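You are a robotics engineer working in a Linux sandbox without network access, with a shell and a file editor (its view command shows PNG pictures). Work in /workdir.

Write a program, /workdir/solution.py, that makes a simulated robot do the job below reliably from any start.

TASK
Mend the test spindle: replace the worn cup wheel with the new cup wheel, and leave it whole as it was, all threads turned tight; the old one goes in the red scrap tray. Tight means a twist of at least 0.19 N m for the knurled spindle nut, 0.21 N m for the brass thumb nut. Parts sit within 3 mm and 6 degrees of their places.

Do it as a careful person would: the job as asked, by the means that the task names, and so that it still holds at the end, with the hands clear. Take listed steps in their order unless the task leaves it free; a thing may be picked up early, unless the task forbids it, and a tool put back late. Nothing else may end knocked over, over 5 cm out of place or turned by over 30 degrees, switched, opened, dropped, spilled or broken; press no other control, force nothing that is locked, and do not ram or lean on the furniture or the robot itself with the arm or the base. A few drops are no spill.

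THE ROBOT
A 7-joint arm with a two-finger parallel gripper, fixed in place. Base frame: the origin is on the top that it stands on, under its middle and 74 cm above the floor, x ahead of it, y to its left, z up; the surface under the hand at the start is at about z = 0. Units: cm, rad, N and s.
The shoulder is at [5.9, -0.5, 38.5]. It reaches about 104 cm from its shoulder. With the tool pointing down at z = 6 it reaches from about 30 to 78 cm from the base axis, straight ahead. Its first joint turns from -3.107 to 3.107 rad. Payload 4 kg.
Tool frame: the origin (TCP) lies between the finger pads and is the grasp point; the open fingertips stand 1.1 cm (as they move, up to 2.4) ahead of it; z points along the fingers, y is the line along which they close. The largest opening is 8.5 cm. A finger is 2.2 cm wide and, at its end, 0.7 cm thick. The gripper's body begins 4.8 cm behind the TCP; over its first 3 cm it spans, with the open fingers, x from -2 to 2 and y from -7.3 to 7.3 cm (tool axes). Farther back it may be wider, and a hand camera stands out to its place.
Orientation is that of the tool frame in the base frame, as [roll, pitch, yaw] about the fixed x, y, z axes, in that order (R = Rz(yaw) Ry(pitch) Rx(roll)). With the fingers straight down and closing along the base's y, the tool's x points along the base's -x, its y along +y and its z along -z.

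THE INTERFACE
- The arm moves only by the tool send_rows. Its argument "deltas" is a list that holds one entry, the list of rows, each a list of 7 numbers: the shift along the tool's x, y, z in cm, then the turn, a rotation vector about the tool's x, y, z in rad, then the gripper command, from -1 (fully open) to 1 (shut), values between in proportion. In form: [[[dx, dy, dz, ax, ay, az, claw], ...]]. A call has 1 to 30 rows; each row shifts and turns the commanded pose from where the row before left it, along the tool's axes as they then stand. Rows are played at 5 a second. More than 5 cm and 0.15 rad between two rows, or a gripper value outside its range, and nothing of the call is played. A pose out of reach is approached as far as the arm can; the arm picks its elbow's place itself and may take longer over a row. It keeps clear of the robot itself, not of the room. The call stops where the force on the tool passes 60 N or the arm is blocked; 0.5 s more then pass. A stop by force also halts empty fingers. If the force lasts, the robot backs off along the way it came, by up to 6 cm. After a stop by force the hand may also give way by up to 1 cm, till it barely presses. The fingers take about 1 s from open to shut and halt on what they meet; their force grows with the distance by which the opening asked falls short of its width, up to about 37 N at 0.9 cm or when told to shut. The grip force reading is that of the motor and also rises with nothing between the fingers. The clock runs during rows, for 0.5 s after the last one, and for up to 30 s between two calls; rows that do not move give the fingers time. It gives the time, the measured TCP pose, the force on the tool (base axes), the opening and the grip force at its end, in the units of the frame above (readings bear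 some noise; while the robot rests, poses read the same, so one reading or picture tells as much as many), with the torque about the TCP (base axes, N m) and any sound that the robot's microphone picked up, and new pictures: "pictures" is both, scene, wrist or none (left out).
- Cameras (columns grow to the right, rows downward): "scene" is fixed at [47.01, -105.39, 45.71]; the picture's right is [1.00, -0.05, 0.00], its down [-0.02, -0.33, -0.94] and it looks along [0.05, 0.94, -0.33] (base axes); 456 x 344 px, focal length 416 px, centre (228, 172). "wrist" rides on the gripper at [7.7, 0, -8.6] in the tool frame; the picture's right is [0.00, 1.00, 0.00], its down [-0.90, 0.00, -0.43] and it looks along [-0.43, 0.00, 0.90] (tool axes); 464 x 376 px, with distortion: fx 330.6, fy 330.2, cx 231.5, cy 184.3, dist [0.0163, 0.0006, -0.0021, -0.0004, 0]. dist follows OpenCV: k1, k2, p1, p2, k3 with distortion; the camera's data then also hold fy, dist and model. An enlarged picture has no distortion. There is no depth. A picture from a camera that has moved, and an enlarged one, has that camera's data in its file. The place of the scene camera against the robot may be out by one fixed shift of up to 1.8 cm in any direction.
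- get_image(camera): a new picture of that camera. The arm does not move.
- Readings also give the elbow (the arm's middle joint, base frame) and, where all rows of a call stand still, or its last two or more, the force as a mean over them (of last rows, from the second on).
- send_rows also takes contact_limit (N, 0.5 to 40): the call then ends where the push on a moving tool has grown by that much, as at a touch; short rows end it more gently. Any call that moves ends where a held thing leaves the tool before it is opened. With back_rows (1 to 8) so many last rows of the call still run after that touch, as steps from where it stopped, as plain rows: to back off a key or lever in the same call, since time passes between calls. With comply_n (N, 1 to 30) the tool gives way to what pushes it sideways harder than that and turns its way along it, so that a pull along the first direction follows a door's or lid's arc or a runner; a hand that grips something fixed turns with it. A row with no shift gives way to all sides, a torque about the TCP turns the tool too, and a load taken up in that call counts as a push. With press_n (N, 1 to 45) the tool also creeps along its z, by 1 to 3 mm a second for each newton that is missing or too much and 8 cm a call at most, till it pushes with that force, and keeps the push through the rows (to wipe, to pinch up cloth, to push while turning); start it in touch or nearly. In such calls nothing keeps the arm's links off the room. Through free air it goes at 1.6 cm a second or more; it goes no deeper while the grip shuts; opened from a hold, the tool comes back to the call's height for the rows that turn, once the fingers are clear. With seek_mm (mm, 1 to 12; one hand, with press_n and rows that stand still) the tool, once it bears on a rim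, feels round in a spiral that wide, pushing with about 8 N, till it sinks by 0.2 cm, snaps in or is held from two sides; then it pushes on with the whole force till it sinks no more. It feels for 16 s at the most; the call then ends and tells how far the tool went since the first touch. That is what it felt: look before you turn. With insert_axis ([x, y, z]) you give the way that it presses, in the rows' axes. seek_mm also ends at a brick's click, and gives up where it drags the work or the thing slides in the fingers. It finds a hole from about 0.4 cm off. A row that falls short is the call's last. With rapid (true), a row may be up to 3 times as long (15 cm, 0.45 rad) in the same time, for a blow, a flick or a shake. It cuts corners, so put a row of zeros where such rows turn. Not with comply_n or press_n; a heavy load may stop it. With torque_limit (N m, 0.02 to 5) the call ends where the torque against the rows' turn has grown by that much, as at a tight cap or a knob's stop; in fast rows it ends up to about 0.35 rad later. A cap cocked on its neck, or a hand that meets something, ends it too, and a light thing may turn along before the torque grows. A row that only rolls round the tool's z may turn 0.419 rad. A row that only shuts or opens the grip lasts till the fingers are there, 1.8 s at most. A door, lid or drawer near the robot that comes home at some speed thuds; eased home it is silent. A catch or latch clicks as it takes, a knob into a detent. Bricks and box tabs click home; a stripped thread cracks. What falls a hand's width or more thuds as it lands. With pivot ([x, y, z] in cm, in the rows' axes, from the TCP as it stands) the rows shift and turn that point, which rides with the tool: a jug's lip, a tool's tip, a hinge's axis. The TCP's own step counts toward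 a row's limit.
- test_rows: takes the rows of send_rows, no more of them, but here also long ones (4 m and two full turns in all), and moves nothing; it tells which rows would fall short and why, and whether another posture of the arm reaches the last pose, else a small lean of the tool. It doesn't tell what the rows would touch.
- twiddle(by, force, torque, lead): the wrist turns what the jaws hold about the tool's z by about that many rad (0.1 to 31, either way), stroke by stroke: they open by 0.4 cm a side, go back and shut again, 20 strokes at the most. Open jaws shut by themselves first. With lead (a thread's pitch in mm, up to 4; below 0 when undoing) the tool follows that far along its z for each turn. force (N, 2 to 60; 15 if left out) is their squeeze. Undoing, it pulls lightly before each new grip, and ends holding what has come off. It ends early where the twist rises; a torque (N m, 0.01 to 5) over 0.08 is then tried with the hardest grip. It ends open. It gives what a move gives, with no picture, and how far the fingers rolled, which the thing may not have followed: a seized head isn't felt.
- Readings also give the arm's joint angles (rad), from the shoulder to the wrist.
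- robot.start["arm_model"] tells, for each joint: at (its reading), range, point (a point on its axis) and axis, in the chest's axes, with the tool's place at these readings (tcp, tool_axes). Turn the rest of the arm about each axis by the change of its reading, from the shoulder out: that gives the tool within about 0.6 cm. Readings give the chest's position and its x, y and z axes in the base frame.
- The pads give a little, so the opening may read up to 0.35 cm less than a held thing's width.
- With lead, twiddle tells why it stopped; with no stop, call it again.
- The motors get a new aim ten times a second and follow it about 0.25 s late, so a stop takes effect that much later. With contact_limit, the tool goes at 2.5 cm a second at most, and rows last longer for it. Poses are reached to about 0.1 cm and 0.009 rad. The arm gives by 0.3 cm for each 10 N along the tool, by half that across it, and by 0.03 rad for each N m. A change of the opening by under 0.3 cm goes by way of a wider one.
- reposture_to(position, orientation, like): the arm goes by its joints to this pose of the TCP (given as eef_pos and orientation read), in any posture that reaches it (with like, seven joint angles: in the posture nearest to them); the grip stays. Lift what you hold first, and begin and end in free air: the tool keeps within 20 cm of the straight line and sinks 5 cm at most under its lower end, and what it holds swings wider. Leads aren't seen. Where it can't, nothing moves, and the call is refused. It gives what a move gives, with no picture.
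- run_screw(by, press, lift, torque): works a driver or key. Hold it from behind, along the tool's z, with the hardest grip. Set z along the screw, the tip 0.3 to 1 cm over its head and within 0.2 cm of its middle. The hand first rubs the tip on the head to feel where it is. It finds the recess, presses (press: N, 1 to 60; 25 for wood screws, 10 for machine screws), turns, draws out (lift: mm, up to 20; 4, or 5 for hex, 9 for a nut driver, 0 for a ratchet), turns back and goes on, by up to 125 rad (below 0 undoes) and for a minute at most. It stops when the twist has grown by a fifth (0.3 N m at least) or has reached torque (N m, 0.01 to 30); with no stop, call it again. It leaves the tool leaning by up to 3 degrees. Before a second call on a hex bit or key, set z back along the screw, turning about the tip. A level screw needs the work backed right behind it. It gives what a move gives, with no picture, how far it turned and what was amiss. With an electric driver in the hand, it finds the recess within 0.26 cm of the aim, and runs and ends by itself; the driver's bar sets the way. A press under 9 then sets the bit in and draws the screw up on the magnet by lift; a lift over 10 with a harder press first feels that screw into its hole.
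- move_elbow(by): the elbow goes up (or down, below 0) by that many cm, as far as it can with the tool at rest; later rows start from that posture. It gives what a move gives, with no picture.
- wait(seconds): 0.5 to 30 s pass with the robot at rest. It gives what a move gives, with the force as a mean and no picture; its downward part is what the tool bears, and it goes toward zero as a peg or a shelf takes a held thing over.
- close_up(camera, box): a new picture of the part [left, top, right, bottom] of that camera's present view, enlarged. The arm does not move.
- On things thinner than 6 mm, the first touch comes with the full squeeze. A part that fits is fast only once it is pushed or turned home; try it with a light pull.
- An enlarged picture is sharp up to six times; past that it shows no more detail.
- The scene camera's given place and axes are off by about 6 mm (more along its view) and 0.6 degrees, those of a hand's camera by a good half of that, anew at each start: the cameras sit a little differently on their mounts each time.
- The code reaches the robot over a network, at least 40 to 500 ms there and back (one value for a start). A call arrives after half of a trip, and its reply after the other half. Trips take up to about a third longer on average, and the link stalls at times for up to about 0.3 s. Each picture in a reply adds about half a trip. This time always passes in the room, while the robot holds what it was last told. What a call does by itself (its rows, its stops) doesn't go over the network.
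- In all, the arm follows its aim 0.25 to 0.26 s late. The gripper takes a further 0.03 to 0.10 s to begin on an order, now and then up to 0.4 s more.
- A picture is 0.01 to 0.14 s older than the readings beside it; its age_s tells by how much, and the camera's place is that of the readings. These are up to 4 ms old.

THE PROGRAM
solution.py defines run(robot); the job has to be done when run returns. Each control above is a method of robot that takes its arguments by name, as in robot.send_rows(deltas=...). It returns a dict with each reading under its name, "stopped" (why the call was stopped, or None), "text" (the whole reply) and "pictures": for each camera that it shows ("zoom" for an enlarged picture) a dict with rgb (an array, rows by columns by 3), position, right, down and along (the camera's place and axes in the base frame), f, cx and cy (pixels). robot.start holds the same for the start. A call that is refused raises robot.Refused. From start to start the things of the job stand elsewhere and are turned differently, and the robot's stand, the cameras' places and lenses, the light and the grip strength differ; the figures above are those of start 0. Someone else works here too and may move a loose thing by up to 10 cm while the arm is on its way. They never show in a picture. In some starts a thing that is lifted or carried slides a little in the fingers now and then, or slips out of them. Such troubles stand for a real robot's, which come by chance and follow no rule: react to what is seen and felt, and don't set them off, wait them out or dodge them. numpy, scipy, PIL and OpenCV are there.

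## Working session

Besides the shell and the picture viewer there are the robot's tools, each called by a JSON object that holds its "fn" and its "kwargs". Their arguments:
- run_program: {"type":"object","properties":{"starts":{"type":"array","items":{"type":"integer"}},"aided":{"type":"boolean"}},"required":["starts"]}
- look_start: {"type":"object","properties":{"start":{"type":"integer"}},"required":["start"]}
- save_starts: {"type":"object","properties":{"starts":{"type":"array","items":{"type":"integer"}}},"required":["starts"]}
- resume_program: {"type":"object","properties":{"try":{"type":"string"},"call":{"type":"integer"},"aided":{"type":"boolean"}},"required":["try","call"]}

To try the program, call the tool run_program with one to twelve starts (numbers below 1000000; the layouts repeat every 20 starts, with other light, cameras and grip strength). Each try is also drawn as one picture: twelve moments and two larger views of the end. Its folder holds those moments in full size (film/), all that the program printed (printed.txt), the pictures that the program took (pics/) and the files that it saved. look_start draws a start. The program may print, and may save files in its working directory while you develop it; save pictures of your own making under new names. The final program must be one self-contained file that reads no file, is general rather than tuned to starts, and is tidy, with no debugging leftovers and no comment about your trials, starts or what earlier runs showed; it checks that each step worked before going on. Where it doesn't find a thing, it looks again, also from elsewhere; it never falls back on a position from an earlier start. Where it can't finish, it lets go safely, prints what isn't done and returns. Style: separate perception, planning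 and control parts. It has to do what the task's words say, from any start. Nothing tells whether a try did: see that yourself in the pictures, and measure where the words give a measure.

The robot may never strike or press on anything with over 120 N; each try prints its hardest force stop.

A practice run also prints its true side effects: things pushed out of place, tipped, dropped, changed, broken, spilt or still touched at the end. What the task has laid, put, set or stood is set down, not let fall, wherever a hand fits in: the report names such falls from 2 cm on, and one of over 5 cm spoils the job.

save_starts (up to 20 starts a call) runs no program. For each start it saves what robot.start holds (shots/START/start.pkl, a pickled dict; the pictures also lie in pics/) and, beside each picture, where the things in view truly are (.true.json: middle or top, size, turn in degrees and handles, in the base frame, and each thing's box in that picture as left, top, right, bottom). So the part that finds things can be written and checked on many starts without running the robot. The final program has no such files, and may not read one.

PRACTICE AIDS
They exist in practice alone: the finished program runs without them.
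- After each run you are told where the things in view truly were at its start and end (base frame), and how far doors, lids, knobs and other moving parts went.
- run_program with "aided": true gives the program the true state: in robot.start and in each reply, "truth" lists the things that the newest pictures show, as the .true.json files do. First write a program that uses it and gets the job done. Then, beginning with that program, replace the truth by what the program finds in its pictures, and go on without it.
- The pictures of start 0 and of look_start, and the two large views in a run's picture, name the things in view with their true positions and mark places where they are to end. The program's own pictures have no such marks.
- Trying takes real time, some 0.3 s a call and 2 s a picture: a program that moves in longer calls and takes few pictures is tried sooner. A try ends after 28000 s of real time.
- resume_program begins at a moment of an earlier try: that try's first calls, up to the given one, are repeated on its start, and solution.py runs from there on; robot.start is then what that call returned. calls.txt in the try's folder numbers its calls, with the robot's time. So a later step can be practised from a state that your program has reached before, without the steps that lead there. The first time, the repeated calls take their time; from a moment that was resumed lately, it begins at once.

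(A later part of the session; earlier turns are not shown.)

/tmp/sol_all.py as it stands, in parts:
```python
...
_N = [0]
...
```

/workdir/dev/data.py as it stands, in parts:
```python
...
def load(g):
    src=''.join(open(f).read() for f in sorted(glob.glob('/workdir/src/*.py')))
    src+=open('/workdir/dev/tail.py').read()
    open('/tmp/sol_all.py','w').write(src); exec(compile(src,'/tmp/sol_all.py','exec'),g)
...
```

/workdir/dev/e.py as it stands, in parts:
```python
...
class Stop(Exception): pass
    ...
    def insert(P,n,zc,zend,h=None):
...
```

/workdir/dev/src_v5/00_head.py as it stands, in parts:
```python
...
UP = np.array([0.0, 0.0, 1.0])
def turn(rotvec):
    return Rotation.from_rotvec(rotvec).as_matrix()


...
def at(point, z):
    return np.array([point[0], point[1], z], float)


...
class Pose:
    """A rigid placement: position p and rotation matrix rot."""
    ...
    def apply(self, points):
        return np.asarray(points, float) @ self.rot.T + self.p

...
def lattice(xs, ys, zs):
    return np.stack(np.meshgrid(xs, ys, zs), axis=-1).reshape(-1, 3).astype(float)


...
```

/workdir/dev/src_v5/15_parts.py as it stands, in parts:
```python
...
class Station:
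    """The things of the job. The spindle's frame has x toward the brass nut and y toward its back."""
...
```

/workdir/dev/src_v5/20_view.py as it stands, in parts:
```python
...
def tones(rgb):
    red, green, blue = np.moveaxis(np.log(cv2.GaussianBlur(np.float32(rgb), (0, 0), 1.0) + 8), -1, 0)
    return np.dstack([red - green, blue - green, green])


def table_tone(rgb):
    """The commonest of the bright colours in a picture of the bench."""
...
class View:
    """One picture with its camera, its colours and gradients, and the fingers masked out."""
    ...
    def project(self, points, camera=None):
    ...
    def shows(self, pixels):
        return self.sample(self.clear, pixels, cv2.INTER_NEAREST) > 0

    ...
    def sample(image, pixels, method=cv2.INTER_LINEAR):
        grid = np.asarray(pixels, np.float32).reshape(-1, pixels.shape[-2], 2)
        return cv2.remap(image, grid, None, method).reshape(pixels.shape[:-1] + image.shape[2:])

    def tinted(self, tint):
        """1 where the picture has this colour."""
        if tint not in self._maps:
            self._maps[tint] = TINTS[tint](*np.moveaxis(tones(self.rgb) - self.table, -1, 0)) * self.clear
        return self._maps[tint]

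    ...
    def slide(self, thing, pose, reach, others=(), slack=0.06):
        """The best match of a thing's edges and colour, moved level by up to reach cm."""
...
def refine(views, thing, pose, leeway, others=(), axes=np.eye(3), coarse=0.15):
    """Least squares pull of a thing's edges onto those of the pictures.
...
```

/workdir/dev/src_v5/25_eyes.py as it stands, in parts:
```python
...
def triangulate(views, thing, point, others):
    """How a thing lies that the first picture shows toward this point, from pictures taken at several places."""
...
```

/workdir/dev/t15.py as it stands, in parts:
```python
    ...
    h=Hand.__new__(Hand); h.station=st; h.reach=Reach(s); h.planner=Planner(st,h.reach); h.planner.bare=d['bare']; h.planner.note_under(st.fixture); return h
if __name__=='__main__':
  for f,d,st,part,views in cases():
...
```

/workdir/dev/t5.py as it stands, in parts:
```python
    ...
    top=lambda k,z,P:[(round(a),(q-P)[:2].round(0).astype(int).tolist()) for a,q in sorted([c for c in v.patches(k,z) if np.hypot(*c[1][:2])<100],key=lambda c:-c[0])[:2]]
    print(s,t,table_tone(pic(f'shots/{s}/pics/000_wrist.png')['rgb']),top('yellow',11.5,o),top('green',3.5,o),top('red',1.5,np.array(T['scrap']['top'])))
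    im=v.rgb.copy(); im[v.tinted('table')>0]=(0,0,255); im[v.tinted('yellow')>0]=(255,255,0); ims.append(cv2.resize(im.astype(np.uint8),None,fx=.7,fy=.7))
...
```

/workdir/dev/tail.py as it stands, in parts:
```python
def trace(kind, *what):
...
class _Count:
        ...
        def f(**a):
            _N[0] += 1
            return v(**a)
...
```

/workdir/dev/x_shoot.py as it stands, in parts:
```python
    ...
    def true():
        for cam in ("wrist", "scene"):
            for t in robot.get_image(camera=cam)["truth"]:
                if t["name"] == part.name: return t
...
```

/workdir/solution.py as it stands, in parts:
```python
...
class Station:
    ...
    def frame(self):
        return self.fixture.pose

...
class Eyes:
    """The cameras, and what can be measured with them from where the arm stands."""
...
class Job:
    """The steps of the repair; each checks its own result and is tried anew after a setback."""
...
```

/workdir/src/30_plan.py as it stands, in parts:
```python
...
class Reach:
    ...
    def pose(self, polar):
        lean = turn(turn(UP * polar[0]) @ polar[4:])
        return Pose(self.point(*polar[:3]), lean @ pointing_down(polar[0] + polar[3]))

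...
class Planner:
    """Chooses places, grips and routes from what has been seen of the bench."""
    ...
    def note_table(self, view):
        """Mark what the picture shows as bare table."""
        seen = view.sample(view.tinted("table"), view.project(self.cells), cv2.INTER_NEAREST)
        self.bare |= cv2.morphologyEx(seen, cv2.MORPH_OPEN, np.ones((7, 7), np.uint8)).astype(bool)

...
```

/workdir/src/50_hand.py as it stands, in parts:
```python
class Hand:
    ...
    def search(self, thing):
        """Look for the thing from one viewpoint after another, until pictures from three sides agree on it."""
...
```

```bash
cd /workdir && cat src/50_hand.py src/60_job.py
```

```text
class Hand:
    """Skills: finding, taking, carrying, setting down, fitting and screwing parts."""

    STROKE = 4.2
    OVERLOOK = 36.0

    def __init__(self, robot):
        self.station, self.arm, self.reach = Station(), Arm(robot), Reach(robot.start)
        self.eyes, self.planner = Eyes(robot, self.arm, self.station), Planner(self.station, self.reach)
        self.part = self.held = None

    # ---- moving about

    @property
    def winding(self):
        return self.reach.polar(self.arm.aim, self.arm.joints[6])[3]

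    def carry(self, *poses):
        """Take the held part slowly through these poses of the tool; at a touch, stop and lift it clear."""
        try:
            self.arm.move(*poses, contact_limit=8)
        except Setback:
            self.see_grip()
            self.planner.keep_clear.append(self.arm.tool.p)
            self.arm.probe(1.5 * UP, 20, stride=0.45)
            raise
        finally:
            self.mind_grip()

    def straighten(self):
        """Go high up, and take the usual posture there."""
        arm, pose = self.arm, self.reach.overlook(self.arm.aim.p, self.OVERLOOK)
        arm.follow([self.reach.drawn_in(arm.aim.at_height(self.OVERLOOK))])
        if arm.tool.p[2] > 24:
            arm.reposture(pose, self.reach.posture(pose))
        else:
            arm.raise_elbow()

    def travel(self, pose):
        """Go up, across and down to a pose in free air; a held part is looked at before it is taken high up."""
        arm = self.arm
        if arm.contorted and not self.part:
            self.straighten()
        route = self.planner.route(self.reach.arc(arm.aim, pose, self.winding), arm.gap, self.part, self.held)
        if self.part:
            climb = next((i for i, place in enumerate(route) if place.p[2] > route[0].p[2] + 3), 0)
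            if climb:
                self.carry(*route[:climb])
                self.see_grip()
            self.carry(*route[climb:], pose)
        else:
            arm.move(route[0], *route)
            if np.linalg.norm(route[-1].p - pose.p) > 0.05:
                arm.move(pose, contact_limit=10)

    def steer(self, places):
        """Bring the held part to each of these poses in turn, by a straight way and a turn about its axis."""
        for place in places:
            self.check_grip()
            back = self.held.inverse()
            angle = self.winding - self.reach.polar(place * back)[3]
            turns = np.linspace(angle, 0, 25) if abs(angle) > 1 else [0]
            self.carry(*(place.spun(left) * back for left in turns))

    def overlook(self, point, z=OVERLOOK, roll=0.0):
        """Hold the open hand high over a point."""
        self.travel(self.reach.overlook(self.planner.within_workplace(point), z, roll))
        self.arm.set_gap(Arm.OPEN)

    def back_off(self, distance):
        self.arm.follow([self.reach.drawn_in(self.arm.aim * Pose([0, 0, -distance]))], 1.5, contact_limit=15)

    # ---- finding

    def viewpoints(self, thing):
        """Where to look: where the thing was, where the fixed camera shows it, all around, and under the hood."""
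        hood = self.station.hood
        if thing.pose:
            yield thing.middle
        yield from (point for point in self.eyes.hints(thing) if self.planner.on_bench(thing, point))
        centre, radius = (thing.middle, 20) if thing.pose else (self.station.frame.p, 30)
        yield from ring(radius, 0, 6, centre)[0]
        if thing.shape.radius < Hood.DISC and not self.station.on_pin(hood):
            covered = hood.middle
            self.pick(hood)
            self.planner.note_unknown(covered, Hood.DISC + 2)
            self.park()
            yield covered

    def search(self, thing):
        """Look for the thing from one viewpoint after another, until pictures from three sides agree on it."""
        tried = []

        def worth_a_look(point):
            return self.planner.on_bench(thing, point) and all(np.linalg.norm(point - other) > 1.5 for other in tried)

        for viewpoint in self.viewpoints(thing):
            self.overlook(viewpoint)
            view = self.eyes.look()
            self.planner.note_table(view)
            for point in islice(filter(worth_a_look, self.eyes.candidates(thing, view)), 4):
                tried.append(point)
                if self.examine(thing, viewpoint, point):
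                    self.planner.note_under(thing)
                    return
        raise Failure(f"the {thing.name} is nowhere to be seen")

    def examine(self, thing, viewpoint, point):
        """Is it the thing that shows at this point from over the viewpoint? Pictures from two more sides tell."""
        self.overlook(viewpoint)
        views = [self.eyes.look(point, 1.3 * thing.shape.radius + 1.5)]
        for roll in (1.3, -1.3):
            self.overlook(point, 27, roll)
            views.append(self.eyes.look(point, 1.3 * thing.shape.radius + 4))
        return self.eyes.settle(thing, point, views)

    def locate(self, thing):
        if thing.lost or not self.eyes.confirm(thing):
            self.search(thing)

    # ---- holding

    def mind_grip(self):
        """Follow the held part with the tool, and notice if it is gone."""
        part = self.part
        if part:
            part.pose = self.arm.tool * self.held
            if self.arm.gap < max(part.pinch.width - 0.6, 0.1):
                self.part, part.lost = None, True
                self.arm.set_gap(part.opening)
                raise Setback(f"the {part.name} slipped out of the fingers")

    def see_grip(self, sinks=(0.8, 1.6)):
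        """See how the part lies in the fingers now; False if the picture does not tell."""
        self.mind_grip()
        part, before = self.part, self.part.middle
        seen = self.eyes.confirm(part, leeway=(0.15, 0.15, 0.25, 0.02, 0.04, 0.05), sinks=sinks)
        self.held = self.arm.tool.inverse() * part.pose
        if part.middle[2] < before[2] - 0.9:
            raise Setback(f"the {part.name} slid down in the fingers")
        return seen

    def check_grip(self):
        if not self.see_grip():
            raise Setback(f"the {self.part.name} does not lie in the fingers as it should")

    def close_on(self, part):
        self.arm.set_gap(0)
        if not -0.45 < self.arm.gap - part.pinch.width < 0.19:
            self.arm.set_gap(part.opening)
            part.lost = True
            raise Setback(f"the fingers did not shut on the {part.name}")

    def take_hold(self, part):
        self.part, self.held = part, self.arm.tool.inverse() * part.pose
        self.see_grip(sinks=())

    def let_go(self):
        self.mind_grip()
        part, self.part = self.part, None
        self.arm.set_gap(part.opening)

    def reach_for(self, part, grip):
        """Bring the open fingers round the part, after a last look at it from close by."""
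        arm, before = self.arm, part.pose
        self.travel(self.reach.drawn_in(grip * Pose([0, 0, -4.5])))
        arm.set_gap(part.opening)
        part.lost = not self.eyes.confirm(part)
        if part.lost or np.linalg.norm(part.middle - before.apply(part.shape.middle)) > 0.6:
            raise Setback(f"the {part.name} is not where it was seen")
        if not self.station.on_pin(part):
            grip = part.pose * before.inverse() * grip
        arm.move(grip * Pose([0, 0, -3.0]))
        if arm.probe(3.0 * grip.axis, 6, stride=0.5) and np.linalg.norm(arm.tool.p - grip.p) > 0.4:
            raise Setback(f"the fingers met something on their way to the {part.name}")

    def pick(self, part, goals=()):
        """Take the part, from its pin or wherever it lies, if possible with a hold that suits the goals."""
        if part.lost:
            self.search(part)
        if part.thread and self.station.on_pin(part):
            self.unscrew(part)
        else:
            grip = self.planner.choose_grip(part, goals)
            if grip is None:
                self.make_room(part)
                raise Setback(f"the {part.name} was hemmed in")
            self.planner.failed_grips.append(grip)
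            self.reach_for(part, grip)
            self.close_on(part)
            self.take_hold(part)
            self.planner.failed_grips.clear()
        rise = part.pin_top + 0.6 - part.pose.p[2] if self.station.on_pin(part) else 1.0
        caught = self.arm.probe(UP * rise, 20, stride=0.45)
        self.mind_grip()
        if caught:
            raise Setback(f"the {part.name} caught as it was lifted")

    def make_room(self, part):
        """Move a loose part that keeps the fingers from this one."""
        for other in self.station.others(part):
            close = flat_distance(other.middle, part.middle) < other.shape.radius + part.shape.radius + 1.5
            if close and isinstance(other, Part) and other.shape.lowest(other.pose) < 0.3:
                self.pick(other)
                self.park()
                return
        raise Failure(f"the fingers cannot get at the {part.name}")

    def fetch(self, part, goals):
        """Take the part with a hold that suits the goals, setting it down in between where that takes a new grip."""
        for _ in range(5):
            self.pick(part, goals)
            if self.planner.suits(part, self.held, goals):
                return
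            self.park()
        raise Failure(f"no fitting hold on the {part.name} was found")

    # ---- putting

    def placing(self, goals):
        """The easiest tool pose that puts the held part at one of the goals."""
        placings = self.planner.placings(self.part, self.held, goals)
        if not placings:
            raise Setback(f"the {self.part.name} cannot be put in its place with this hold")
        return placings[0]

    def lower(self, floor):
        """Let the held part sink until it stands at this height, or on whatever lies between."""
        part = self.part
        for _ in range(5):
            before = part.shape.lowest(part.pose)
            touched = self.arm.probe(UP * (floor - 0.8 - before), 2.5)
            self.mind_grip()
            if not touched:
                break
            if not floor + 0.15 < part.shape.lowest(part.pose) < before - 0.05:
                return
        raise Setback(f"nothing bore the {part.name} where it was to stand")

    def set_down(self, tool):
        """Lower the held part until it stands, let go of it, and see where it is."""
        part, goal = self.part, tool * self.held
        floor = part.shape.lowest(goal)
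        self.travel(tool.shifted(UP * part.headroom))
        self.lower(floor)
        self.let_go()
        self.back_off(5.0)
        part.pose = part.pose.shifted(UP * (floor - part.shape.lowest(part.pose)))
        part.lost = goal.tilt > 0.1
        self.locate(part)

    def park(self):
        """Leave the held part on a free place of the table, upright if this hold allows."""
        part = self.part
        for goals in self.planner.resting_places(part):
            placings = self.planner.placings(part, self.held, goals)
            if placings:
                self.set_down(placings[0])
                return
        raise Failure(f"there is no free place for the {part.name}")

    def slip_on(self, part):
        """Lower the held part over its pin, to its seat or to the start of its thread."""
        arm = self.arm
        goal = self.station.seat(part).shifted(UP * (part.thread.length if part.thread else 0))
        above = UP * (part.pin_top + 0.5 - goal.p[2])
        tool = self.placing([goal])
        goal = tool * self.held
        if part is self.station.hood:
            *passage, entry = self.planner.hood_passage()
            if not self.station.over_seat(part):
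                self.travel(entry * self.held.inverse())
                self.steer([entry, *reversed(passage)])
            self.steer([goal.at_height(passage[0].p[2])])
        else:
            self.travel(tool.shifted(above + UP))
        for _ in range(3):
            self.check_grip()
            arm.move((goal * self.held.inverse()).shifted(above))
            arm.move((goal * self.held.inverse()).shifted(above - 0.15 * UP))
            free = arm.force
            for _ in range(6):
                self.mind_grip()
                arm.probe(UP * (goal.p[2] - 0.4 - part.pose.p[2]), 4)
                push = at(arm.rest() - free, 0)
                self.check_grip()
                if part.pose.p[2] < goal.p[2] + 0.25:
                    return
                if np.linalg.norm(push) > 0.7:
                    arm.follow([arm.aim.shifted(0.06 * push / np.linalg.norm(push) + 0.1 * UP)])
                else:
                    arm.seek()
            arm.probe(UP * max(part.pin_top + 1.0 - part.pose.p[2], 0.5), 20, stride=0.45)
        raise Setback(f"the {part.name} would not go over its pin")

    # ---- screwing

    def regrip(self, nut, way, z):
        """Open, wind the wrist back for a stroke that way, and shut on the nut, whose foot is at height z."""
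        arm = self.arm
        arm.set_gap(nut.opening)
        if arm.contorted:
            arm.raise_elbow()
        arm.roll(self.winding - way * self.STROKE / 2, stride=0.4, still=0)
        arm.move(Pose(at(self.station.seat(nut).p, z + nut.pinch.height + Planner.PAD), pointing_down(arm.aim.heading)))
        self.close_on(nut)

    def unscrew(self, nut):
        """Turn the nut back until a light pull lifts it; where it clings to the thread's start, ease it off."""
        arm, seat, thread = self.arm, self.station.seat(nut), nut.thread
        grip_height, top = nut.pinch.height + Planner.PAD, seat.p[2] + thread.length
        self.reach_for(nut, Pose(at(seat.p, nut.pose.p[2] + grip_height), pointing_down(self.reach.bearing(seat.p))))
        z, lead = max(nut.pose.p[2], seat.p[2]), thread.pitch * self.STROKE / (2 * np.pi)
        for stroke in range(20):
            self.regrip(nut, -1, z)
            if z > top - lead and stroke % 2 == 0:
                arm.follow([arm.aim.shifted(0.1 * UP)])
                arm.roll(-1.0, -0.1, stride=0.1)
            else:
                arm.roll(-self.STROKE, -lead, torque_limit=0.25 if stroke else 1.0)
            z = min(z + lead, top)
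            if z > top - thread.pitch and not arm.probe(0.6 * UP, 6, stride=0.1):
                nut.pose = Pose(arm.tool.p - UP * grip_height)
                self.take_hold(nut)
                return
        raise Setback(f"the {nut.name} did not come off")

    def screw_on(self, nut):
        """Run the nut down its thread and turn it tight."""
        arm, seat, thread = self.arm, self.station.seat(nut), nut.thread
        z, lead = seat.p[2] + thread.length, thread.pitch * self.STROKE / (2 * np.pi)
        for stroke in range(16):
            self.regrip(nut, 1, z)
            if stroke < 2:
                arm.follow([arm.aim.shifted(-0.06 * UP)], still=0)
            if not arm.roll(self.STROKE, lead, stride=0.3, torque_limit=0.12) and self.tighten(thread.twist):
                arm.set_gap(nut.opening)
                nut.pose = seat
                return
            z = max(z - lead, seat.p[2] + lead)
        raise Setback(f"the {nut.name} did not come tight")

    def tighten(self, twist):
        """Turn on in small steps until the nut resists with well over this twist."""
        felt = [0.0]
        while len(felt) < 40 and self.winding > -2.6:
            self.arm.roll(0.025)
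            felt.append(self.arm.twist)
            if np.mean(felt[-2:]) > twist + 0.1:
                return True
            if len(felt) > 10 and max(felt[-6:]) < 0.08:
                break
        return False


# =============================================================================
# The job
# =============================================================================

class Job:
    """The steps of the repair; each checks its own result and is tried anew after a setback."""

    TRIES = 10

    def __init__(self, robot):
        self.hand = Hand(robot)
        self.station, self.eyes, self.planner = self.hand.station, self.hand.eyes, self.hand.planner

    def steps(self):
        station = self.station
        stack = [station.brass, station.hood, station.knurled, station.flange]
        return [("find the spindle", self.find_spindle),
                ("find the scrap tray", partial(self.hand.search, station.tray)),
                ("find the new cup wheel", partial(self.hand.search, station.new)),
                *[(f"take off the {part.name}", partial(self.take_off, part)) for part in stack],
                ("lay the worn cup wheel in the scrap tray", self.scrap),
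                *[(f"fit the {part.name}", partial(self.fit, part)) for part in [station.new, *reversed(stack)]],
                ("check the work and clear the hand", self.finish)]

    def attempt(self, step):
        self.planner.keep_clear.clear()
        for _ in range(self.TRIES):
            try:
                return step()
            except Setback as setback:
                print(f"Trying again: {setback}.")
                self.free_hand()
        raise Failure("it went amiss too often")

    def free_hand(self):
        """Set down whatever is held, on the spot where that is safe, and draw the fingers back."""
        hand, part = self.hand, self.hand.part
        for _ in range(3):
            if hand.part and not (self.station.on_pin(part) or self.planner.just_over_table(part)):
                with suppress(Setback, Failure):
                    hand.park()
        if hand.part:
            hand.arm.probe(-UP * (part.shape.lowest(part.pose) + 1), 3, stride=0.3)
            with suppress(Setback):
                hand.let_go()
            part.lost |= not self.station.on_pin(part)
        hand.arm.loosen()
        hand.back_off(5.0)

    def find_spindle(self):
        """Find the spindle, then measure it and the hand camera against each other from several sides."""
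        hand, eyes, station, reach = self.hand, self.eyes, self.station, self.hand.reach
        scene = eyes.scene()
        self.planner.note_table(scene)
        patches = sorted(scene.patches("yellow", 11.5), key=lambda patch: -patch[0])
        hints = [middle for area, middle in patches if area > 15 and 25 < reach.distance(middle) < 75]
        eyes.marks.clear()
        for point in [*hints, *(reach.point(bearing, 52, 0) for bearing in (0, -0.5, 0.5, -1, 1))]:
            pose = reach.overlook(point, Hand.OVERLOOK)
            if hand.arm.reposture(pose, reach.posture(pose)):
                eyes.balance(self.planner.cells[::3, ::3][self.planner.bare[::3, ::3]])
                if eyes.spot_spindle():
                    break
        else:
            raise Failure("the spindle is nowhere to be seen")
        sights = [(station.hood, 1.5, 24, 1.7), (station.hood, 1.5, 27, 0), (station.hood, 1.0, 24, -1.7),
                  (station.brass, 0.5, 19, -1.6), (station.brass, 0.5, 21, 0), (station.brass, 0.5, 19, 1.6)]
        seen = 0
        for part, leeway, z, roll in sights:
            station.hood.pose = station.seat(station.hood)
            hand.overlook(station.seat(part).p, z, roll)
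            seen += eyes.calibrate(part, leeway)
        if seen < len(sights) - 1:
            raise Setback("the spindle could not be measured")
        for part in (station.brass, station.hood, station.knurled, station.flange, station.worn):
            part.pose = station.seat(part)
        self.planner.note_under(station.fixture)
        hand.overlook(station.frame.apply([0, -14, 0]))
        self.planner.note_table(eyes.look())

    def take_off(self, part):
        self.hand.pick(part)
        if part is self.station.hood and self.station.over_seat(part):
            self.hand.steer(self.planner.hood_passage())
        self.hand.park()

    def scrap(self):
        hand, station, planner = self.hand, self.station, self.planner
        worn, tray = station.worn, station.tray
        hand.overlook(tray.middle)
        hand.locate(tray)
        if worn.lost:
            hand.search(worn)
        if not (worn.pose.tilt > 3 and station.in_tray(worn)):
            hand.fetch(worn, planner.tray_goals())
            hand.set_down(hand.placing(planner.tray_goals()))
            hand.overlook(tray.middle)
            hand.locate(tray)
        if not station.in_tray(worn):
            raise Setback("the worn cup wheel does not lie in the tray")

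    def fit(self, part):
        hand, station = self.hand, self.station
        hand.fetch(part, [station.seat(part)])
        hand.slip_on(part)
        hand.let_go()
        if part.thread:
            hand.screw_on(part)
        hand.back_off(5.0)
        hand.locate(part)
        if not station.seated(part):
            raise Setback(f"the {part.name} is not on its seat")

    def finish(self):
        """See that all still is as it was left, and end with the hand high over the spindle."""
        hand, station = self.hand, self.station
        hand.overlook(station.tray.middle)
        for thing in (station.tray, station.worn):
            hand.locate(thing)
        if not station.in_tray(station.worn):
            self.scrap()
        hand.overlook(station.frame.p)
        for part in (station.hood, station.brass):
            if not self.eyes.confirm(part, 0.5):
                raise Failure(f"the {part.name} does not seem to be on its seat")


def run(robot):
    job = Job(robot)
    steps = job.steps()
    for done, (_, step) in enumerate(steps):
        try:
            trace("step", steps[done][0])
            job.attempt(step)
        except (Failure, robot.Refused) as reason:
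            with suppress(Failure, robot.Refused):
                job.free_hand()
            print(f"Stopped: {reason}. Not done: {'; '.join(name for name, _ in steps[done:])}.")
            return
    print("Done: the new cup wheel is fitted, both nuts are tight, and the worn wheel lies in the scrap tray.")
```

```bash
cd /workdir && ls dev; cat dev/build.py; cat dev/l.sh dev/s.sh dev/show.sh dev/ed.py; cat runs/043_start75/pics/041_zoom.json
```

```text
a.png
aided1.py
b.png
build.py
data.py
drops.py
e.py
ed.py
final_v5.py
k.sh
l.sh
lib0.py
m.py
mk_over.py
mont.py
mounts.pkl
over
p.sh
pt.py
s.sh
s1.py
scene0.png
scene1.png
show.sh
src_v1
src_v2
src_v3
src_v4
src_v5
t1.py
t10.py
t11.py
t12.py
t13.py
t14.py
t15.py
t16.py
t17.py
t18.py
t19.py
t2.py
t20.py
t3.py
t4.py
t5.py
t6.py
t7.py
t8.py
t9.py
tab.py
tail.py
wrist0.png
wrist1.png
x_drop.py
x_elbow.py
x_hand.py
x_hood.py
x_nut.py
x_res60.py
x_shoot.py
x_slide.py
x_under.py
import sys,glob,re
src='\n\n\n'.join(open(f).read().strip('\n') for f in sorted(glob.glob('/workdir/src/*.py')))+'\n'
if 'final' in sys.argv: src=re.sub(r'(?m)^ *trace\(.*\n','',src)
else:
    src+=open('/workdir/dev/tail.py').read()
    for f in sys.argv[1:]: src+=open(f).read()
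    src+='\n\n_run = run\n\n\ndef run(robot):\n    try:\n        _run(_Count(robot))\n    except Exception:\n        import traceback\n        print(traceback.format_exc())\n    print(" " * 3000)\n'
open('/workdir/solution.py','w').write(src); compile(src,'s','exec'); print(len(src.split('\n')),'lines')
#!/bin/bash
# usage: l.sh NNN [extra-regex]
for d in /workdir/runs/$1*; do echo "== ${d##*/}"; grep -E "Trying|Stopped|Done|Error|heard|## DROP|## LANDED${2:+|$2}" $d/printed.txt | sed -E 's/^([0-9.]+) ([a-z_<]+) .* q [-0-9.]+ [-0-9.]+ /\1 \2 /; s/settle<examine<search[a-z_<]*//; s/^Done.*/Done/; s/ Not done.*//; s/: the force on the tool changed.*/ touch/; s/ +/ /g' | cut -c1-150; done
#!/bin/bash
# usage: s.sh dir t0 t1
awk -v a=$2 -v b=$3 '{ if ($1+0>0) t=$1+0; if (t>=a && t<=b) print }' /workdir/runs/$1/printed.txt | sed -E 's/: the force on the tool changed.*/ touch/; s/ +/ /g; s/, /,/g' | cut -c1-190
show () 
{ 
    n=$(grep -n "$2" runs/$1/printed.txt | sed -n "${5:-1}p" | cut -d: -f1);
    sed -n "$((n-$3)),$((n+$4))p" runs/$1/printed.txt | sed -E 's/: the force on the tool changed.*/ touch/; s/ +/ /g; s/, /,/g' | cut -c1-${6:-170};
    echo
}
import glob
def sub(a,b,n=1):
    hits=[f for f in sorted(glob.glob('/workdir/src/*.py')) if a in open(f).read()]
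    total=sum(open(f).read().count(a) for f in hits)
    assert total==n or (n==0 and total), (total,a[:80])
    for f in hits:
        s=open(f).read(); open(f,'w').write(s.replace(a,b))
def between(a,b,new):
    hits=[f for f in sorted(glob.glob('/workdir/src/*.py')) if a in open(f).read()]; assert len(hits)==1,(hits,a)
    s=open(hits[0]).read(); assert s.count(a)==1,a; i=s.index(a); j=s.index(b,i+1) if b else len(s); open(hits[0],'w').write(s[:i]+new+s[j:])
{"position": [58.29, 32.12, 47.4], "right": [0.5217, -0.8531, -0.0002], "down": [-0.8506, -0.5201, -0.0776], "along": [0.0661, 0.0406, -0.997], "f": 1161.4, "cx": -243.7, "cy": 302.8, "age_s": 0.027}
```

```bash
cd /workdir && cat dev/tail.py | head -60; cat > dev/t21.py <<'E'
import sys,json,glob,numpy as np
from PIL import Image
sys.path.insert(0,'/workdir')
import importlib.util
src='\n\n\n'.join(open(f).read() for f in sorted(glob.glob('/workdir/src/*.py')))+'\ndef trace(*a): pass\n'
exec(src)
def pic(f):
    d=json.load(open(f.replace('.png','.json'))); d['rgb']=np.array(Image.open(f).convert('RGB')); return d
if __name__=='__main__':
    D='runs/043_start75/pics/'
    tb=table_tone(pic(D+'050_wrist.png')['rgb']); print(tb, table_tone(pic(D+'004_wrist.png')['rgb']))
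    st=Station(); w=st.new
    vs=[View(pic(D+n+'.png'),tb) for n in ('041_zoom','044_zoom','047_zoom','039_wrist')]
    ims=[]
    for v in vs:
        s=refine([v],w,v.slide(w,Pose([74.4,20.3,0]),1.5,slack=.2).pose,w.leeway)
        sk=v.project(s.pose.apply(w.shape.skin[::len(w.shape.skin)//50]))
        t=v.sample(np.float32(tones(v.rgb)-tb),sk)
        print(round(s.score,2),s.pose.p.round(2),'colour',v.sample(v.tinted(w.tint),sk).mean(), np.percentile(t[:,1]-t[:,0],[10,30,50,70,90]).round(3))
        ims.append(np.hstack([v.rgb,np.dstack([v.tinted(w.tint)*255]*3)]))
    print(triangulate(vs[:3],w,np.array([74.4,20.3,2]),[]))
E
python dev/t21.py
```

```text
def trace(kind, *what):
    import sys, time
    np.set_printoptions(suppress=True, precision=2, linewidth=200)
    f = sys._getframe(1); names = []
    while f and len(names) < 6:
        names.append(f.f_code.co_name); f = f.f_back
    where = "<".join(n for n in names if n not in ("_read", "play", "follow", "attempt", "run", "<module>"))[:44]
    if kind == "reply":
        r = what[0]
        known = ('clock', 'eef_pos', 'orientation', 'force', 'moment', 'finger_gap', 'grip_force', 'joint angles', 'elbow', 'chest', 'joints allow', 'mean force')
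        ex = [l[:200] for l in r['text'].split('\n') if not l.startswith(known)]
        print(r['clock'], where, r['eef_pos'], r['orientation'], 'F', r.get('mean force', r['force']), 'M', r['moment'][2], 'gap', r['finger_gap'], 'q', r['joint angles'][2], r['joint angles'][6], *ex)
    elif isinstance(what[-1], Sighting) and what[-1].pose:
        s = what[-1]
        print('  #%d' % _N[0], kind, where, *what[:-1], round(s.score, 2), s.pose.p, 'tilt', round(np.degrees(s.pose.tilt), 1), 'head', round(np.degrees(s.pose.heading), 1))
    else:
        print('##', kind, *what)


_N = [0]


class _Count:
    def __init__(self, robot): self._r = robot
    def __getattr__(self, k):
        v = getattr(self._r, k)
        if k in ("start", "Refused"): return v
        def f(**a):
            _N[0] += 1
            return v(**a)
        return f
[ 0.09131956 -0.20028663  5.209199  ] [ 0.09338999 -0.20626736  5.0933533 ]
0.95 [74.53 20.47  0.35] colour 0.9411764705882353 [0.105 0.163 0.178 0.182 0.727]
0.94 [74.1  20.67  0.25] colour 0.9215686274509803 [0.099 0.156 0.172 0.179 0.708]
0.94 [74.71 20.    0.36] colour 0.8823529411764706 [0.062 0.158 0.171 0.186 0.582]
0.92 [74.53 20.56  0.36] colour 0.9803921568627451 [0.114 0.168 0.181 0.187 0.548]
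Sighting(score=np.float64(0.7001577913761139), pose=<__main__.Pose object at 0x7ff9b164b770>)
```

```bash
cd /workdir && cp solution.py dev/final_v6.py && cat > dev/x_first.py <<'E'

_steps = Job.steps
Job.steps = lambda self: _steps(self)[:3]
_cal = Eyes.calibrate
def _calib(self, part, reach, view=None):
    ok = _cal(self, part, reach, view)
    print("## cal", part.name, ok, (self.mount * [1, 1, 1, 57, 57, 57]).round(2), self.station.frame.p, round(self.station.frame.heading, 3), self.table)
    return ok
Eyes.calibrate = _calib
_settle = Eyes.settle
def _sett(self, thing, point, views):
    import pickle
    pickle.dump(dict(point=point, table=self.table, mount=self.mount, tools=[(v.tool.p, v.tool.rot) for v in views]), open("settle_%d.pkl" % _N[0], "wb"))
    print("## point", point)
    return _settle(self, thing, point, views)
Eyes.settle = _sett
E
python dev/build.py dev/x_first.py
```

```text
1849 lines
```

{"fn": "run_program", "kwargs": {"starts": [75], "aided": true}}

```text
start 75: the program ran to its end; ended at 143 s after 58 calls; force stops 0; side effects: none; picture: runs/044_start75/film.png
truly, at the start (base frame, cm): new cup wheel middle [74.4, 20.3, 2.0], turned -51.0 degrees; wheel hood middle [48.0, 25.4, 10.5], turned 180.0 degrees; knurled spindle nut middle [48.0, 26.9, 10.9], turned 180.0 degrees; brass thumb nut middle [39.8, 26.9, 13.9], turned 180.0 degrees; worn cup wheel middle [48.0, 26.9, 8.0], turned 180.0 degrees; scrap top [12.0, 25.4, 0.4], turned 180.0 degrees; spindle leaflet middle [39.0, -1.3, 13.3], turned 175.0 degrees
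truly, at the end (base frame, cm): new cup wheel middle [74.4, 20.3, 2.0], turned -51.0 degrees; wheel hood middle [48.0, 25.4, 10.5], turned 180.0 degrees; knurled spindle nut middle [48.0, 26.9, 10.9], turned 180.0 degrees; brass thumb nut middle [39.8, 26.9, 13.9], turned 180.0 degrees; worn cup wheel middle [48.0, 26.9, 8.0], turned 180.0 degrees; scrap top [12.0, 25.4, 0.4], turned 180.0 degrees; spindle leaflet middle [39.0, -1.3, 13.3], turned 175.0 degrees
```

```bash
cd /workdir && cp dev/final_v6.py solution.py; grep -E "#|Stop|Done" runs/044_start75/printed.txt | cut -c1-200; ls runs/044_start75
```

```text
## step find the spindle
## cal wheel hood True [-0.   -0.01  0.26  0.    0.    0.  ] [48.16 27.19  0.  ] 3.138 [ 0.03 -0.09  5.21]
## cal wheel hood True [ 0.21  0.11  0.54 -0.09 -0.03 -0.03] [48.05 26.89  0.  ] 3.14 [ 0.03 -0.09  5.21]
## cal wheel hood True [ 0.17  0.08  0.54 -0.19 -0.01  0.23] [48.04 26.86  0.  ] 3.135 [ 0.03 -0.09  5.21]
## cal wheel hood True [ 0.16  0.02  0.53 -0.35 -0.05  0.38] [48.01 26.87  0.  ] 3.133 [ 0.03 -0.09  5.21]
## cal brass thumb nut True [ 0.06  0.03  0.53 -0.31  0.24  0.02] [48.01 26.86  0.  ] 3.141 [ 0.03 -0.09  5.21]
## cal brass thumb nut True [ 0.03  0.02  0.54 -0.34  0.33 -0.12] [48.01 26.86  0.  ] -3.14 [ 0.03 -0.09  5.21]
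## cal brass thumb nut True [ 0.04  0.02  0.54 -0.33  0.32 -0.1 ] [48.01 26.86  0.  ] -3.14 [ 0.03 -0.09  5.21]
## step find the scrap tray
## point [11.96 25.16  1.5 ]
  #31 settle settle<_sett<examine<search scrap tray 0.92 [11.99 25.26  0.  ] tilt 0.0 head 0.1
## step find the new cup wheel
## point [74.56 20.03  2.  ]
  #40 settle settle<_sett<examine<search new cup wheel 0.63 [74.39 20.2   0.09] tilt 0.5 head 51.7
## point [56.12 22.06 13.  ]
  #57 settle settle<_sett<examine<search new cup wheel 0.18 [56.5  21.79 15.73] tilt 176.5 head -0.0
Stopped: the new cup wheel is nowhere to be seen. Not done: find the new cup wheel.
calls.txt
film
film.png
pics
printed.txt
settle_31.pkl
settle_40.pkl
settle_57.pkl
solution.py
```

```bash
cd /workdir && cat > dev/t22.py <<'E'
exec(open('dev/t21.py').read().split("if __name__")[0])
D='runs/044_start75/pics/'
p=pic(D+'001_scene.png'); tb=table_tone(p['rgb']); print(tb)
v=View(p,tb)
w=pic(D+'004_wrist.png')
a=np.hstack([p['rgb'],np.dstack([v.tinted('table')*255]*3)])
b=cv2.resize(w['rgb'],(424,344))
Image.fromarray(np.hstack([a,b]).astype(np.uint8)).save('/tmp/t.png')
E
python dev/t22.py
```

```text
[ 0.00759411 -0.05320311  4.9985776 ]
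```

View /tmp/t.png

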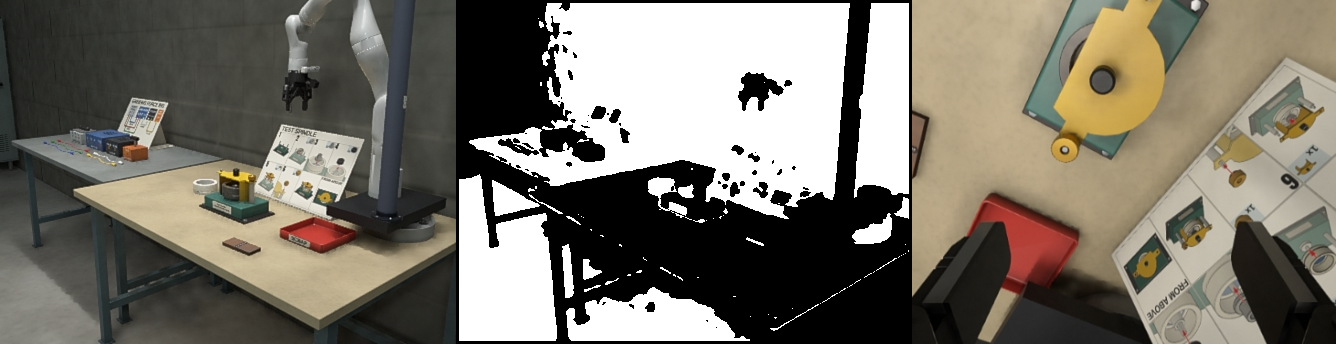

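{"fn": "save_starts", "kwargs": {"starts": [1000,1001,1002,1003,1004,1005,1006,1007,1008,1009,1010,1011,1012,1013,1014,1015,1016,1017,1018,1019]}}

```text
shots/1000: start.pkl, pics/000_scene.true.json, pics/000_wrist.true.json
shots/1001: start.pkl, pics/000_scene.true.json, pics/000_wrist.true.json
shots/1002: start.pkl, pics/000_scene.true.json, pics/000_wrist.true.json
shots/1003: start.pkl, pics/000_scene.true.json, pics/000_wrist.true.json
shots/1004: start.pkl, pics/000_scene.true.json, pics/000_wrist.true.json
shots/1005: start.pkl, pics/000_scene.true.json, pics/000_wrist.true.json
shots/1006: start.pkl, pics/000_scene.true.json, pics/000_wrist.true.json
shots/1007: start.pkl, pics/000_scene.true.json, pics/000_wrist.true.json
shots/1008: start.pkl, pics/000_scene.true.json, pics/000_wrist.true.json
shots/1009: start.pkl, pics/000_scene.true.json, pics/000_wrist.true.json
shots/1010: start.pkl, pics/000_scene.true.json, pics/000_wrist.true.json
shots/1011: start.pkl, pics/000_scene.true.json, pics/000_wrist.true.json
shots/1012: start.pkl, pics/000_scene.true.json, pics/000_wrist.true.json
shots/1013: start.pkl, pics/000_scene.true.json, pics/000_wrist.true.json
shots/1014: start.pkl, pics/000_scene.true.json, pics/000_wrist.true.json
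shots/1015: start.pkl, pics/000_scene.true.json, pics/000_wrist.true.json
shots/1016: start.pkl, pics/000_scene.true.json, pics/000_wrist.true.json
shots/1017: start.pkl, pics/000_scene.true.json, pics/000_wrist.true.json
shots/1018: start.pkl, pics/000_scene.true.json, pics/000_wrist.true.json
shots/1019: start.pkl, pics/000_scene.true.json, pics/000_wrist.true.json
```

```bash
cd /workdir && ls shots | tr '\n' ' '; ls shots/1000 shots/1000/pics; cat shots/1000/pics/*scene*.true.json | head -c 1200
```

```text
0 1 10 1000 1001 1002 1003 1004 1005 1006 1007 1008 1009 1010 1011 1012 1013 1014 1015 1016 1017 1018 1019 11 12 13 14 15 16 17 18 19 2 3 4 5 6 7 8 9 shots/1000:
pics
start.pkl

shots/1000/pics:
000_scene.json
000_scene.png
000_scene.true.json
000_wrist.json
000_wrist.png
000_wrist.true.json
{"time_s": 0.0, "things": [{"name": "new cup wheel", "centre": [37.1, 10.9, 2.0], "size": [10.0, 10.0, 4.0], "yaw": -85.0, "tilt": 0, "foot_top_z": [0.0, 4.0], "handles": [[32.7, 10.5, 3.2]], "box": [203, 159, 208, 177]}, {"name": "wheel hood", "centre": [47.1, -12.3, 10.5], "size": [19.0, 9.2, 10.3], "yaw": -45.0, "tilt": 0, "foot_top_z": [5.3, 15.6], "box": [205, 154, 247, 198]}, {"name": "brass thumb nut", "centre": [51.8, -19.2, 13.9], "size": [2.8, 2.8, 1.8], "yaw": -45.0, "tilt": 0, "foot_top_z": [13.0, 14.8], "box": [235, 165, 246, 174]}, {"name": "worn cup wheel", "centre": [46.0, -13.4, 8.0], "size": [10.0, 10.0, 4.0], "yaw": -45.0, "tilt": 0, "foot_top_z": [6.0, 10.0], "handles": [[42.9, -16.5, 9.2]], "box": [207, 168, 225, 194]}, {"name": "scrap", "top": [72.5, -37.8, 0.4], "size": [16.4, 16.4], "yaw": -45.0}, {"name": "spindle leaflet", "centre": [60.5, 15.7, 13.3], "size": [42.0, 19.3, 26.5], "yaw": -45.0, "tilt": 0, "foot_top_z": [0.0, 26.5], "box": [232, 83, 354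, 201]}]}
```

{"fn": "save_starts", "kwargs": {"starts": [1015,1035,1055,1075,1095,1115,1135,1155,1175,1195,1022,1042,1062,1082,1031,1051,1071,1032,1052,1072]}}

```text
shots/1015: start.pkl, pics/000_scene.true.json, pics/000_wrist.true.json
shots/1035: start.pkl, pics/000_scene.true.json, pics/000_wrist.true.json
shots/1055: start.pkl, pics/000_scene.true.json, pics/000_wrist.true.json
shots/1075: start.pkl, pics/000_scene.true.json, pics/000_wrist.true.json
shots/1095: start.pkl, pics/000_scene.true.json, pics/000_wrist.true.json
shots/1115: start.pkl, pics/000_scene.true.json, pics/000_wrist.true.json
shots/1135: start.pkl, pics/000_scene.true.json, pics/000_wrist.true.json
shots/1155: start.pkl, pics/000_scene.true.json, pics/000_wrist.true.json
shots/1175: start.pkl, pics/000_scene.true.json, pics/000_wrist.true.json
shots/1195: start.pkl, pics/000_scene.true.json, pics/000_wrist.true.json
shots/1022: start.pkl, pics/000_scene.true.json, pics/000_wrist.true.json
shots/1042: start.pkl, pics/000_scene.true.json, pics/000_wrist.true.json
shots/1062: start.pkl, pics/000_scene.true.json, pics/000_wrist.true.json
shots/1082: start.pkl, pics/000_scene.true.json, pics/000_wrist.true.json
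shots/1031: start.pkl, pics/000_scene.true.json, pics/000_wrist.true.json
shots/1051: start.pkl, pics/000_scene.true.json, pics/000_wrist.true.json
shots/1071: start.pkl, pics/000_scene.true.json, pics/000_wrist.true.json
shots/1032: start.pkl, pics/000_scene.true.json, pics/000_wrist.true.json
shots/1052: start.pkl, pics/000_scene.true.json, pics/000_wrist.true.json
shots/1072: start.pkl, pics/000_scene.true.json, pics/000_wrist.true.json
```

```bash
cd /workdir && cat > dev/t23.py <<'E'
exec(open('dev/t21.py').read().split("if __name__")[0])
import re,os
def layout(n):
    for c in ('scene','wrist'):
        for base in (n%20,1000+n%20):
            th={t['name']:t for t in json.load(open(f'shots/{base}/pics/000_{c}.true.json'))['things']}
            if 'worn cup wheel' in th:
                t=th['worn cup wheel']; return Pose(at(t['centre'],0),turn(UP*np.radians(t['yaw'])))
dirs={}
for d in sorted(glob.glob('runs/0[2-9]*_start*'))+glob.glob('shots/*'):
    n=int(re.search(r'(\d+)$',d).group(1))
    if os.path.exists(d+'/pics/000_scene.png') and (n not in dirs or d.startswith('runs')) and (d.startswith('shots') or os.path.exists(d+'/pics/004_wrist.png')): dirs[n]=d
def truth_tone(v,fr):
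    pts=fr.apply(lattice(np.arange(-26,27,1),np.arange(-22,-8,1),[0])); px=v.project(pts); px=px[v.shows(px)]
    if len(px)<30: return None
    return np.median(v.sample(np.float32(tones(v.rgb)),px),axis=0)
if __name__=='__main__':
  for n,d in sorted(dirs.items(),key=lambda e:(e[0]%20,e[0])):
    p=pic(d+'/pics/000_scene.png'); tb=table_tone(p['rgb']); v=View(p,tb); tt=truth_tone(v,layout(n))
    if abs(tb-tt)[:2].max()>0.03: print(n,n%20,tb.round(2),tt.round(2))
  print(len(dirs))
E
python dev/t23.py
```

```text
75 15 [ 0.01 -0.05  5.  ] [ 0.08 -0.2   5.28]
107
```

```bash
cd /workdir && cat > dev/t24.py <<'E'
exec(open('dev/t23.py').read().split("if __name__")[0].replace('.split("',".split('if __name__')[0]) #",1) if False else open('dev/t23.py').read().rsplit("if __name__",1)[0])
def share(t,tt,cut=0.4):
    t=t[t[:,2]>np.percentile(t[:,2],85)-cut]
    return (np.linalg.norm(t[:,:2]-tt[:2],axis=1)<0.06).mean()
rows={}
for n,d in sorted(dirs.items(),key=lambda e:(e[0]%20,e[0])):
    p=pic(d+'/pics/000_scene.png'); v=View(p,np.zeros(3)); tt=truth_tone(v,layout(n)); T=np.float32(tones(v.rgb))
    a=share(T.reshape(-1,3),tt)
    pts=lattice(np.arange(15,80,1),np.arange(-50,51,1),[0]); px=v.project(pts); px=px[v.shows(px)]
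    b=share(v.sample(T,px),tt)
    u=np.unique(np.round(v.project(lattice(np.arange(15,80,.3),np.arange(-50,51,.3),[0]))),axis=0); u=u[(u>3).all(axis=1)&(u<[450,340]).all(axis=1)].astype(int)
    c=share(T[u[:,1],u[:,0]],tt)
    w=pic(d+'/pics/000_wrist.png'); 
    e=np.nan
    if os.path.exists(d+'/pics/004_wrist.png'):
        w=View(pic(d+'/pics/004_wrist.png'),np.zeros(3)); wt=truth_tone(w,layout(n))
        v=View(p,tt); pl=Planner(None,None); pl.note_table(v); px=w.project(pl.cells[::3,::3][pl.bare[::3,::3]]); px=px[w.shows(px)]
        if wt is not None: e=share(w.sample(np.float32(tones(w.rgb)),px),wt)
    rows.setdefault(n%20,[]).append((a,b,c,e,*tt))
for k,r in rows.items(): print(k,len(r),np.nanmin(r,axis=0).round(2),np.nanmax(r,axis=0)[4:].round(2))
E
python dev/t24.py 2>&1 | grep -v Warn
```

```text
0 5 [ 0.61  0.68  0.79  0.89  0.05 -0.29  4.93] [ 0.11 -0.19  5.21]
1 5 [ 0.52  0.72  0.75  0.91 -0.01 -0.23  5.11] [ 0.07 -0.13  5.21]
2 9 [ 0.58  0.39  0.57  0.94 -0.   -0.24  5.12] [ 0.15 -0.13  5.34]
3 4 [ 0.57  0.67  0.69  0.92  0.03 -0.23  5.14] [ 0.09 -0.16  5.24]
4 4 [ 0.58  0.42  0.57  0.86  0.07 -0.28  5.05] [ 0.11 -0.18  5.27]
5 4 [ 0.56  0.74  0.75  0.92  0.05 -0.27  4.86] [ 0.12 -0.2   5.07]
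6 4 [ 0.65  0.78  0.79  0.9   0.02 -0.22  4.98] [ 0.09 -0.16  5.12]
7 4 [ 0.65  0.56  0.73  0.79  0.07 -0.27  5.05] [ 0.13 -0.19  5.1 ]
8 4 [ 0.57  0.67  0.78  0.92 -0.07 -0.29  4.92] [ 0.14 -0.1   5.16]
9 4 [ 0.57  0.79  0.81  0.92  0.01 -0.2   4.96] [ 0.11 -0.14  5.28]
10 4 [ 0.59  0.7   0.71  0.94  0.04 -0.24  5.05] [ 0.07 -0.14  5.34]
11 7 [ 0.58  0.53  0.68  0.91 -0.02 -0.25  5.04] [ 0.14 -0.14  5.26]
12 7 [ 0.51  0.67  0.58  0.94  0.05 -0.26  4.99] [ 0.14 -0.18  5.19]
13 4 [ 0.66  0.71  0.75  0.9   0.08 -0.23  4.99] [ 0.13 -0.2   5.23]
14 4 [ 0.56  0.61  0.7   0.79  0.02 -0.29  4.75] [ 0.14 -0.17  5.27]
15 14 [ 0.46  0.42  0.58  0.8   0.05 -0.24  4.96] [ 0.13 -0.2   5.39]
16 5 [ 0.54  0.68  0.71  0.91  0.07 -0.25  5.01] [ 0.13 -0.2   5.22]
17 5 [ 0.61  0.64  0.76  0.91  0.07 -0.29  4.93] [ 0.16 -0.2   5.14]
18 5 [ 0.67  0.66  0.78  0.84  0.08 -0.28  4.96] [ 0.15 -0.19  5.07]
19 5 [ 0.53  0.7   0.73  0.89  0.05 -0.24  4.99] [ 0.12 -0.17  5.29]
```

```bash
cd /workdir && cat > dev/t25.py <<'E'
exec(open('dev/t23.py').read().rsplit("if __name__",1)[0])
def margin(t,tt):
    t=t[t[:,2]>np.percentile(t[:,2],85)-0.4]; t=t[::len(t)//1500+1]
    c=KDTree(t[:,:2]).query_ball_point(t[:,:2],0.04,return_length=True)
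    far=np.linalg.norm(t[:,:2]-tt[:2],axis=1)>0.09
    m=t[c.argmax()]; m=np.median(t[np.linalg.norm(t[:,:2]-m[:2],axis=1)<0.04],axis=0)
    return c[~far].max()/max(c[far].max(initial=1),1), -abs(m-tt)[:2].max()
rows={}
for n,d in sorted(dirs.items(),key=lambda e:(e[0]%20,e[0])):
    p=pic(d+'/pics/000_scene.png'); v=View(p,np.zeros(3)); tt=truth_tone(v,layout(n)); T=np.float32(tones(v.rgb))
    a=margin(T.reshape(-1,3),tt)
    def at_pts(pts):
        px=np.unique(np.round(v.project(pts)/4)*4,axis=0); px=px[v.shows(px)]; return margin(v.sample(T,px),tt)
    b=at_pts(lattice(np.arange(15,80,1),np.arange(-50,51,1),[0]))
    c=at_pts(layout(n).apply(lattice(np.arange(-26,27,1),np.arange(-22,-8,1),[0])))
    rows.setdefault(n%20,[]).append((*a,*b,*c))
for k,r in rows.items(): print(k,len(r),np.nanmin(r,axis=0).round(2))
E
python dev/t25.py 2>&1 | grep -v Warn
```

```text
0 5 [  1.91  -0.     5.83  -0.   282.    -0.  ]
1 5 [  1.48  -0.     4.4   -0.   360.    -0.  ]
2 9 [  2.    -0.     1.97  -0.   353.    -0.  ]
3 4 [  1.74  -0.     2.4   -0.   384.    -0.  ]
4 4 [  1.86  -0.     1.96  -0.   242.    -0.  ]
5 4 [ 1.70e+00 -1.00e-02  3.89e+00 -0.00e+00  4.46e+02 -0.00e+00]
6 4 [  2.51  -0.     3.93  -0.   349.    -0.  ]
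7 4 [  2.9   -0.     4.19  -0.   380.    -0.  ]
8 4 [ 1.610e+00 -1.000e-02  5.590e+00 -0.000e+00  8.667e+01 -0.000e+00]
9 4 [  1.99  -0.     7.05  -0.   346.    -0.  ]
10 4 [  1.92  -0.     2.55  -0.   412.    -0.  ]
11 7 [  1.64  -0.     3.38  -0.   294.    -0.  ]
12 7 [ 1.29 -0.    1.35 -0.   87.   -0.  ]
13 4 [  2.33  -0.     2.8   -0.   278.    -0.  ]
14 4 [ 1.78 -0.    3.95 -0.   66.75 -0.  ]
15 14 [ 1.01e+00 -0.00e+00  1.81e+00 -1.00e-02  7.95e+01 -0.00e+00]
16 5 [  1.68  -0.     2.63  -0.   424.    -0.  ]
17 5 [ 2.00e+00 -3.00e-02  5.11e+00 -3.00e-02  6.80e+01 -0.00e+00]
18 5 [ 2.8300e+00 -1.0000e-02  6.0700e+00 -1.0000e-02  1.9133e+02 -0.0000e+00]
19 5 [  1.44  -0.     3.37  -0.   359.    -0.  ]
```

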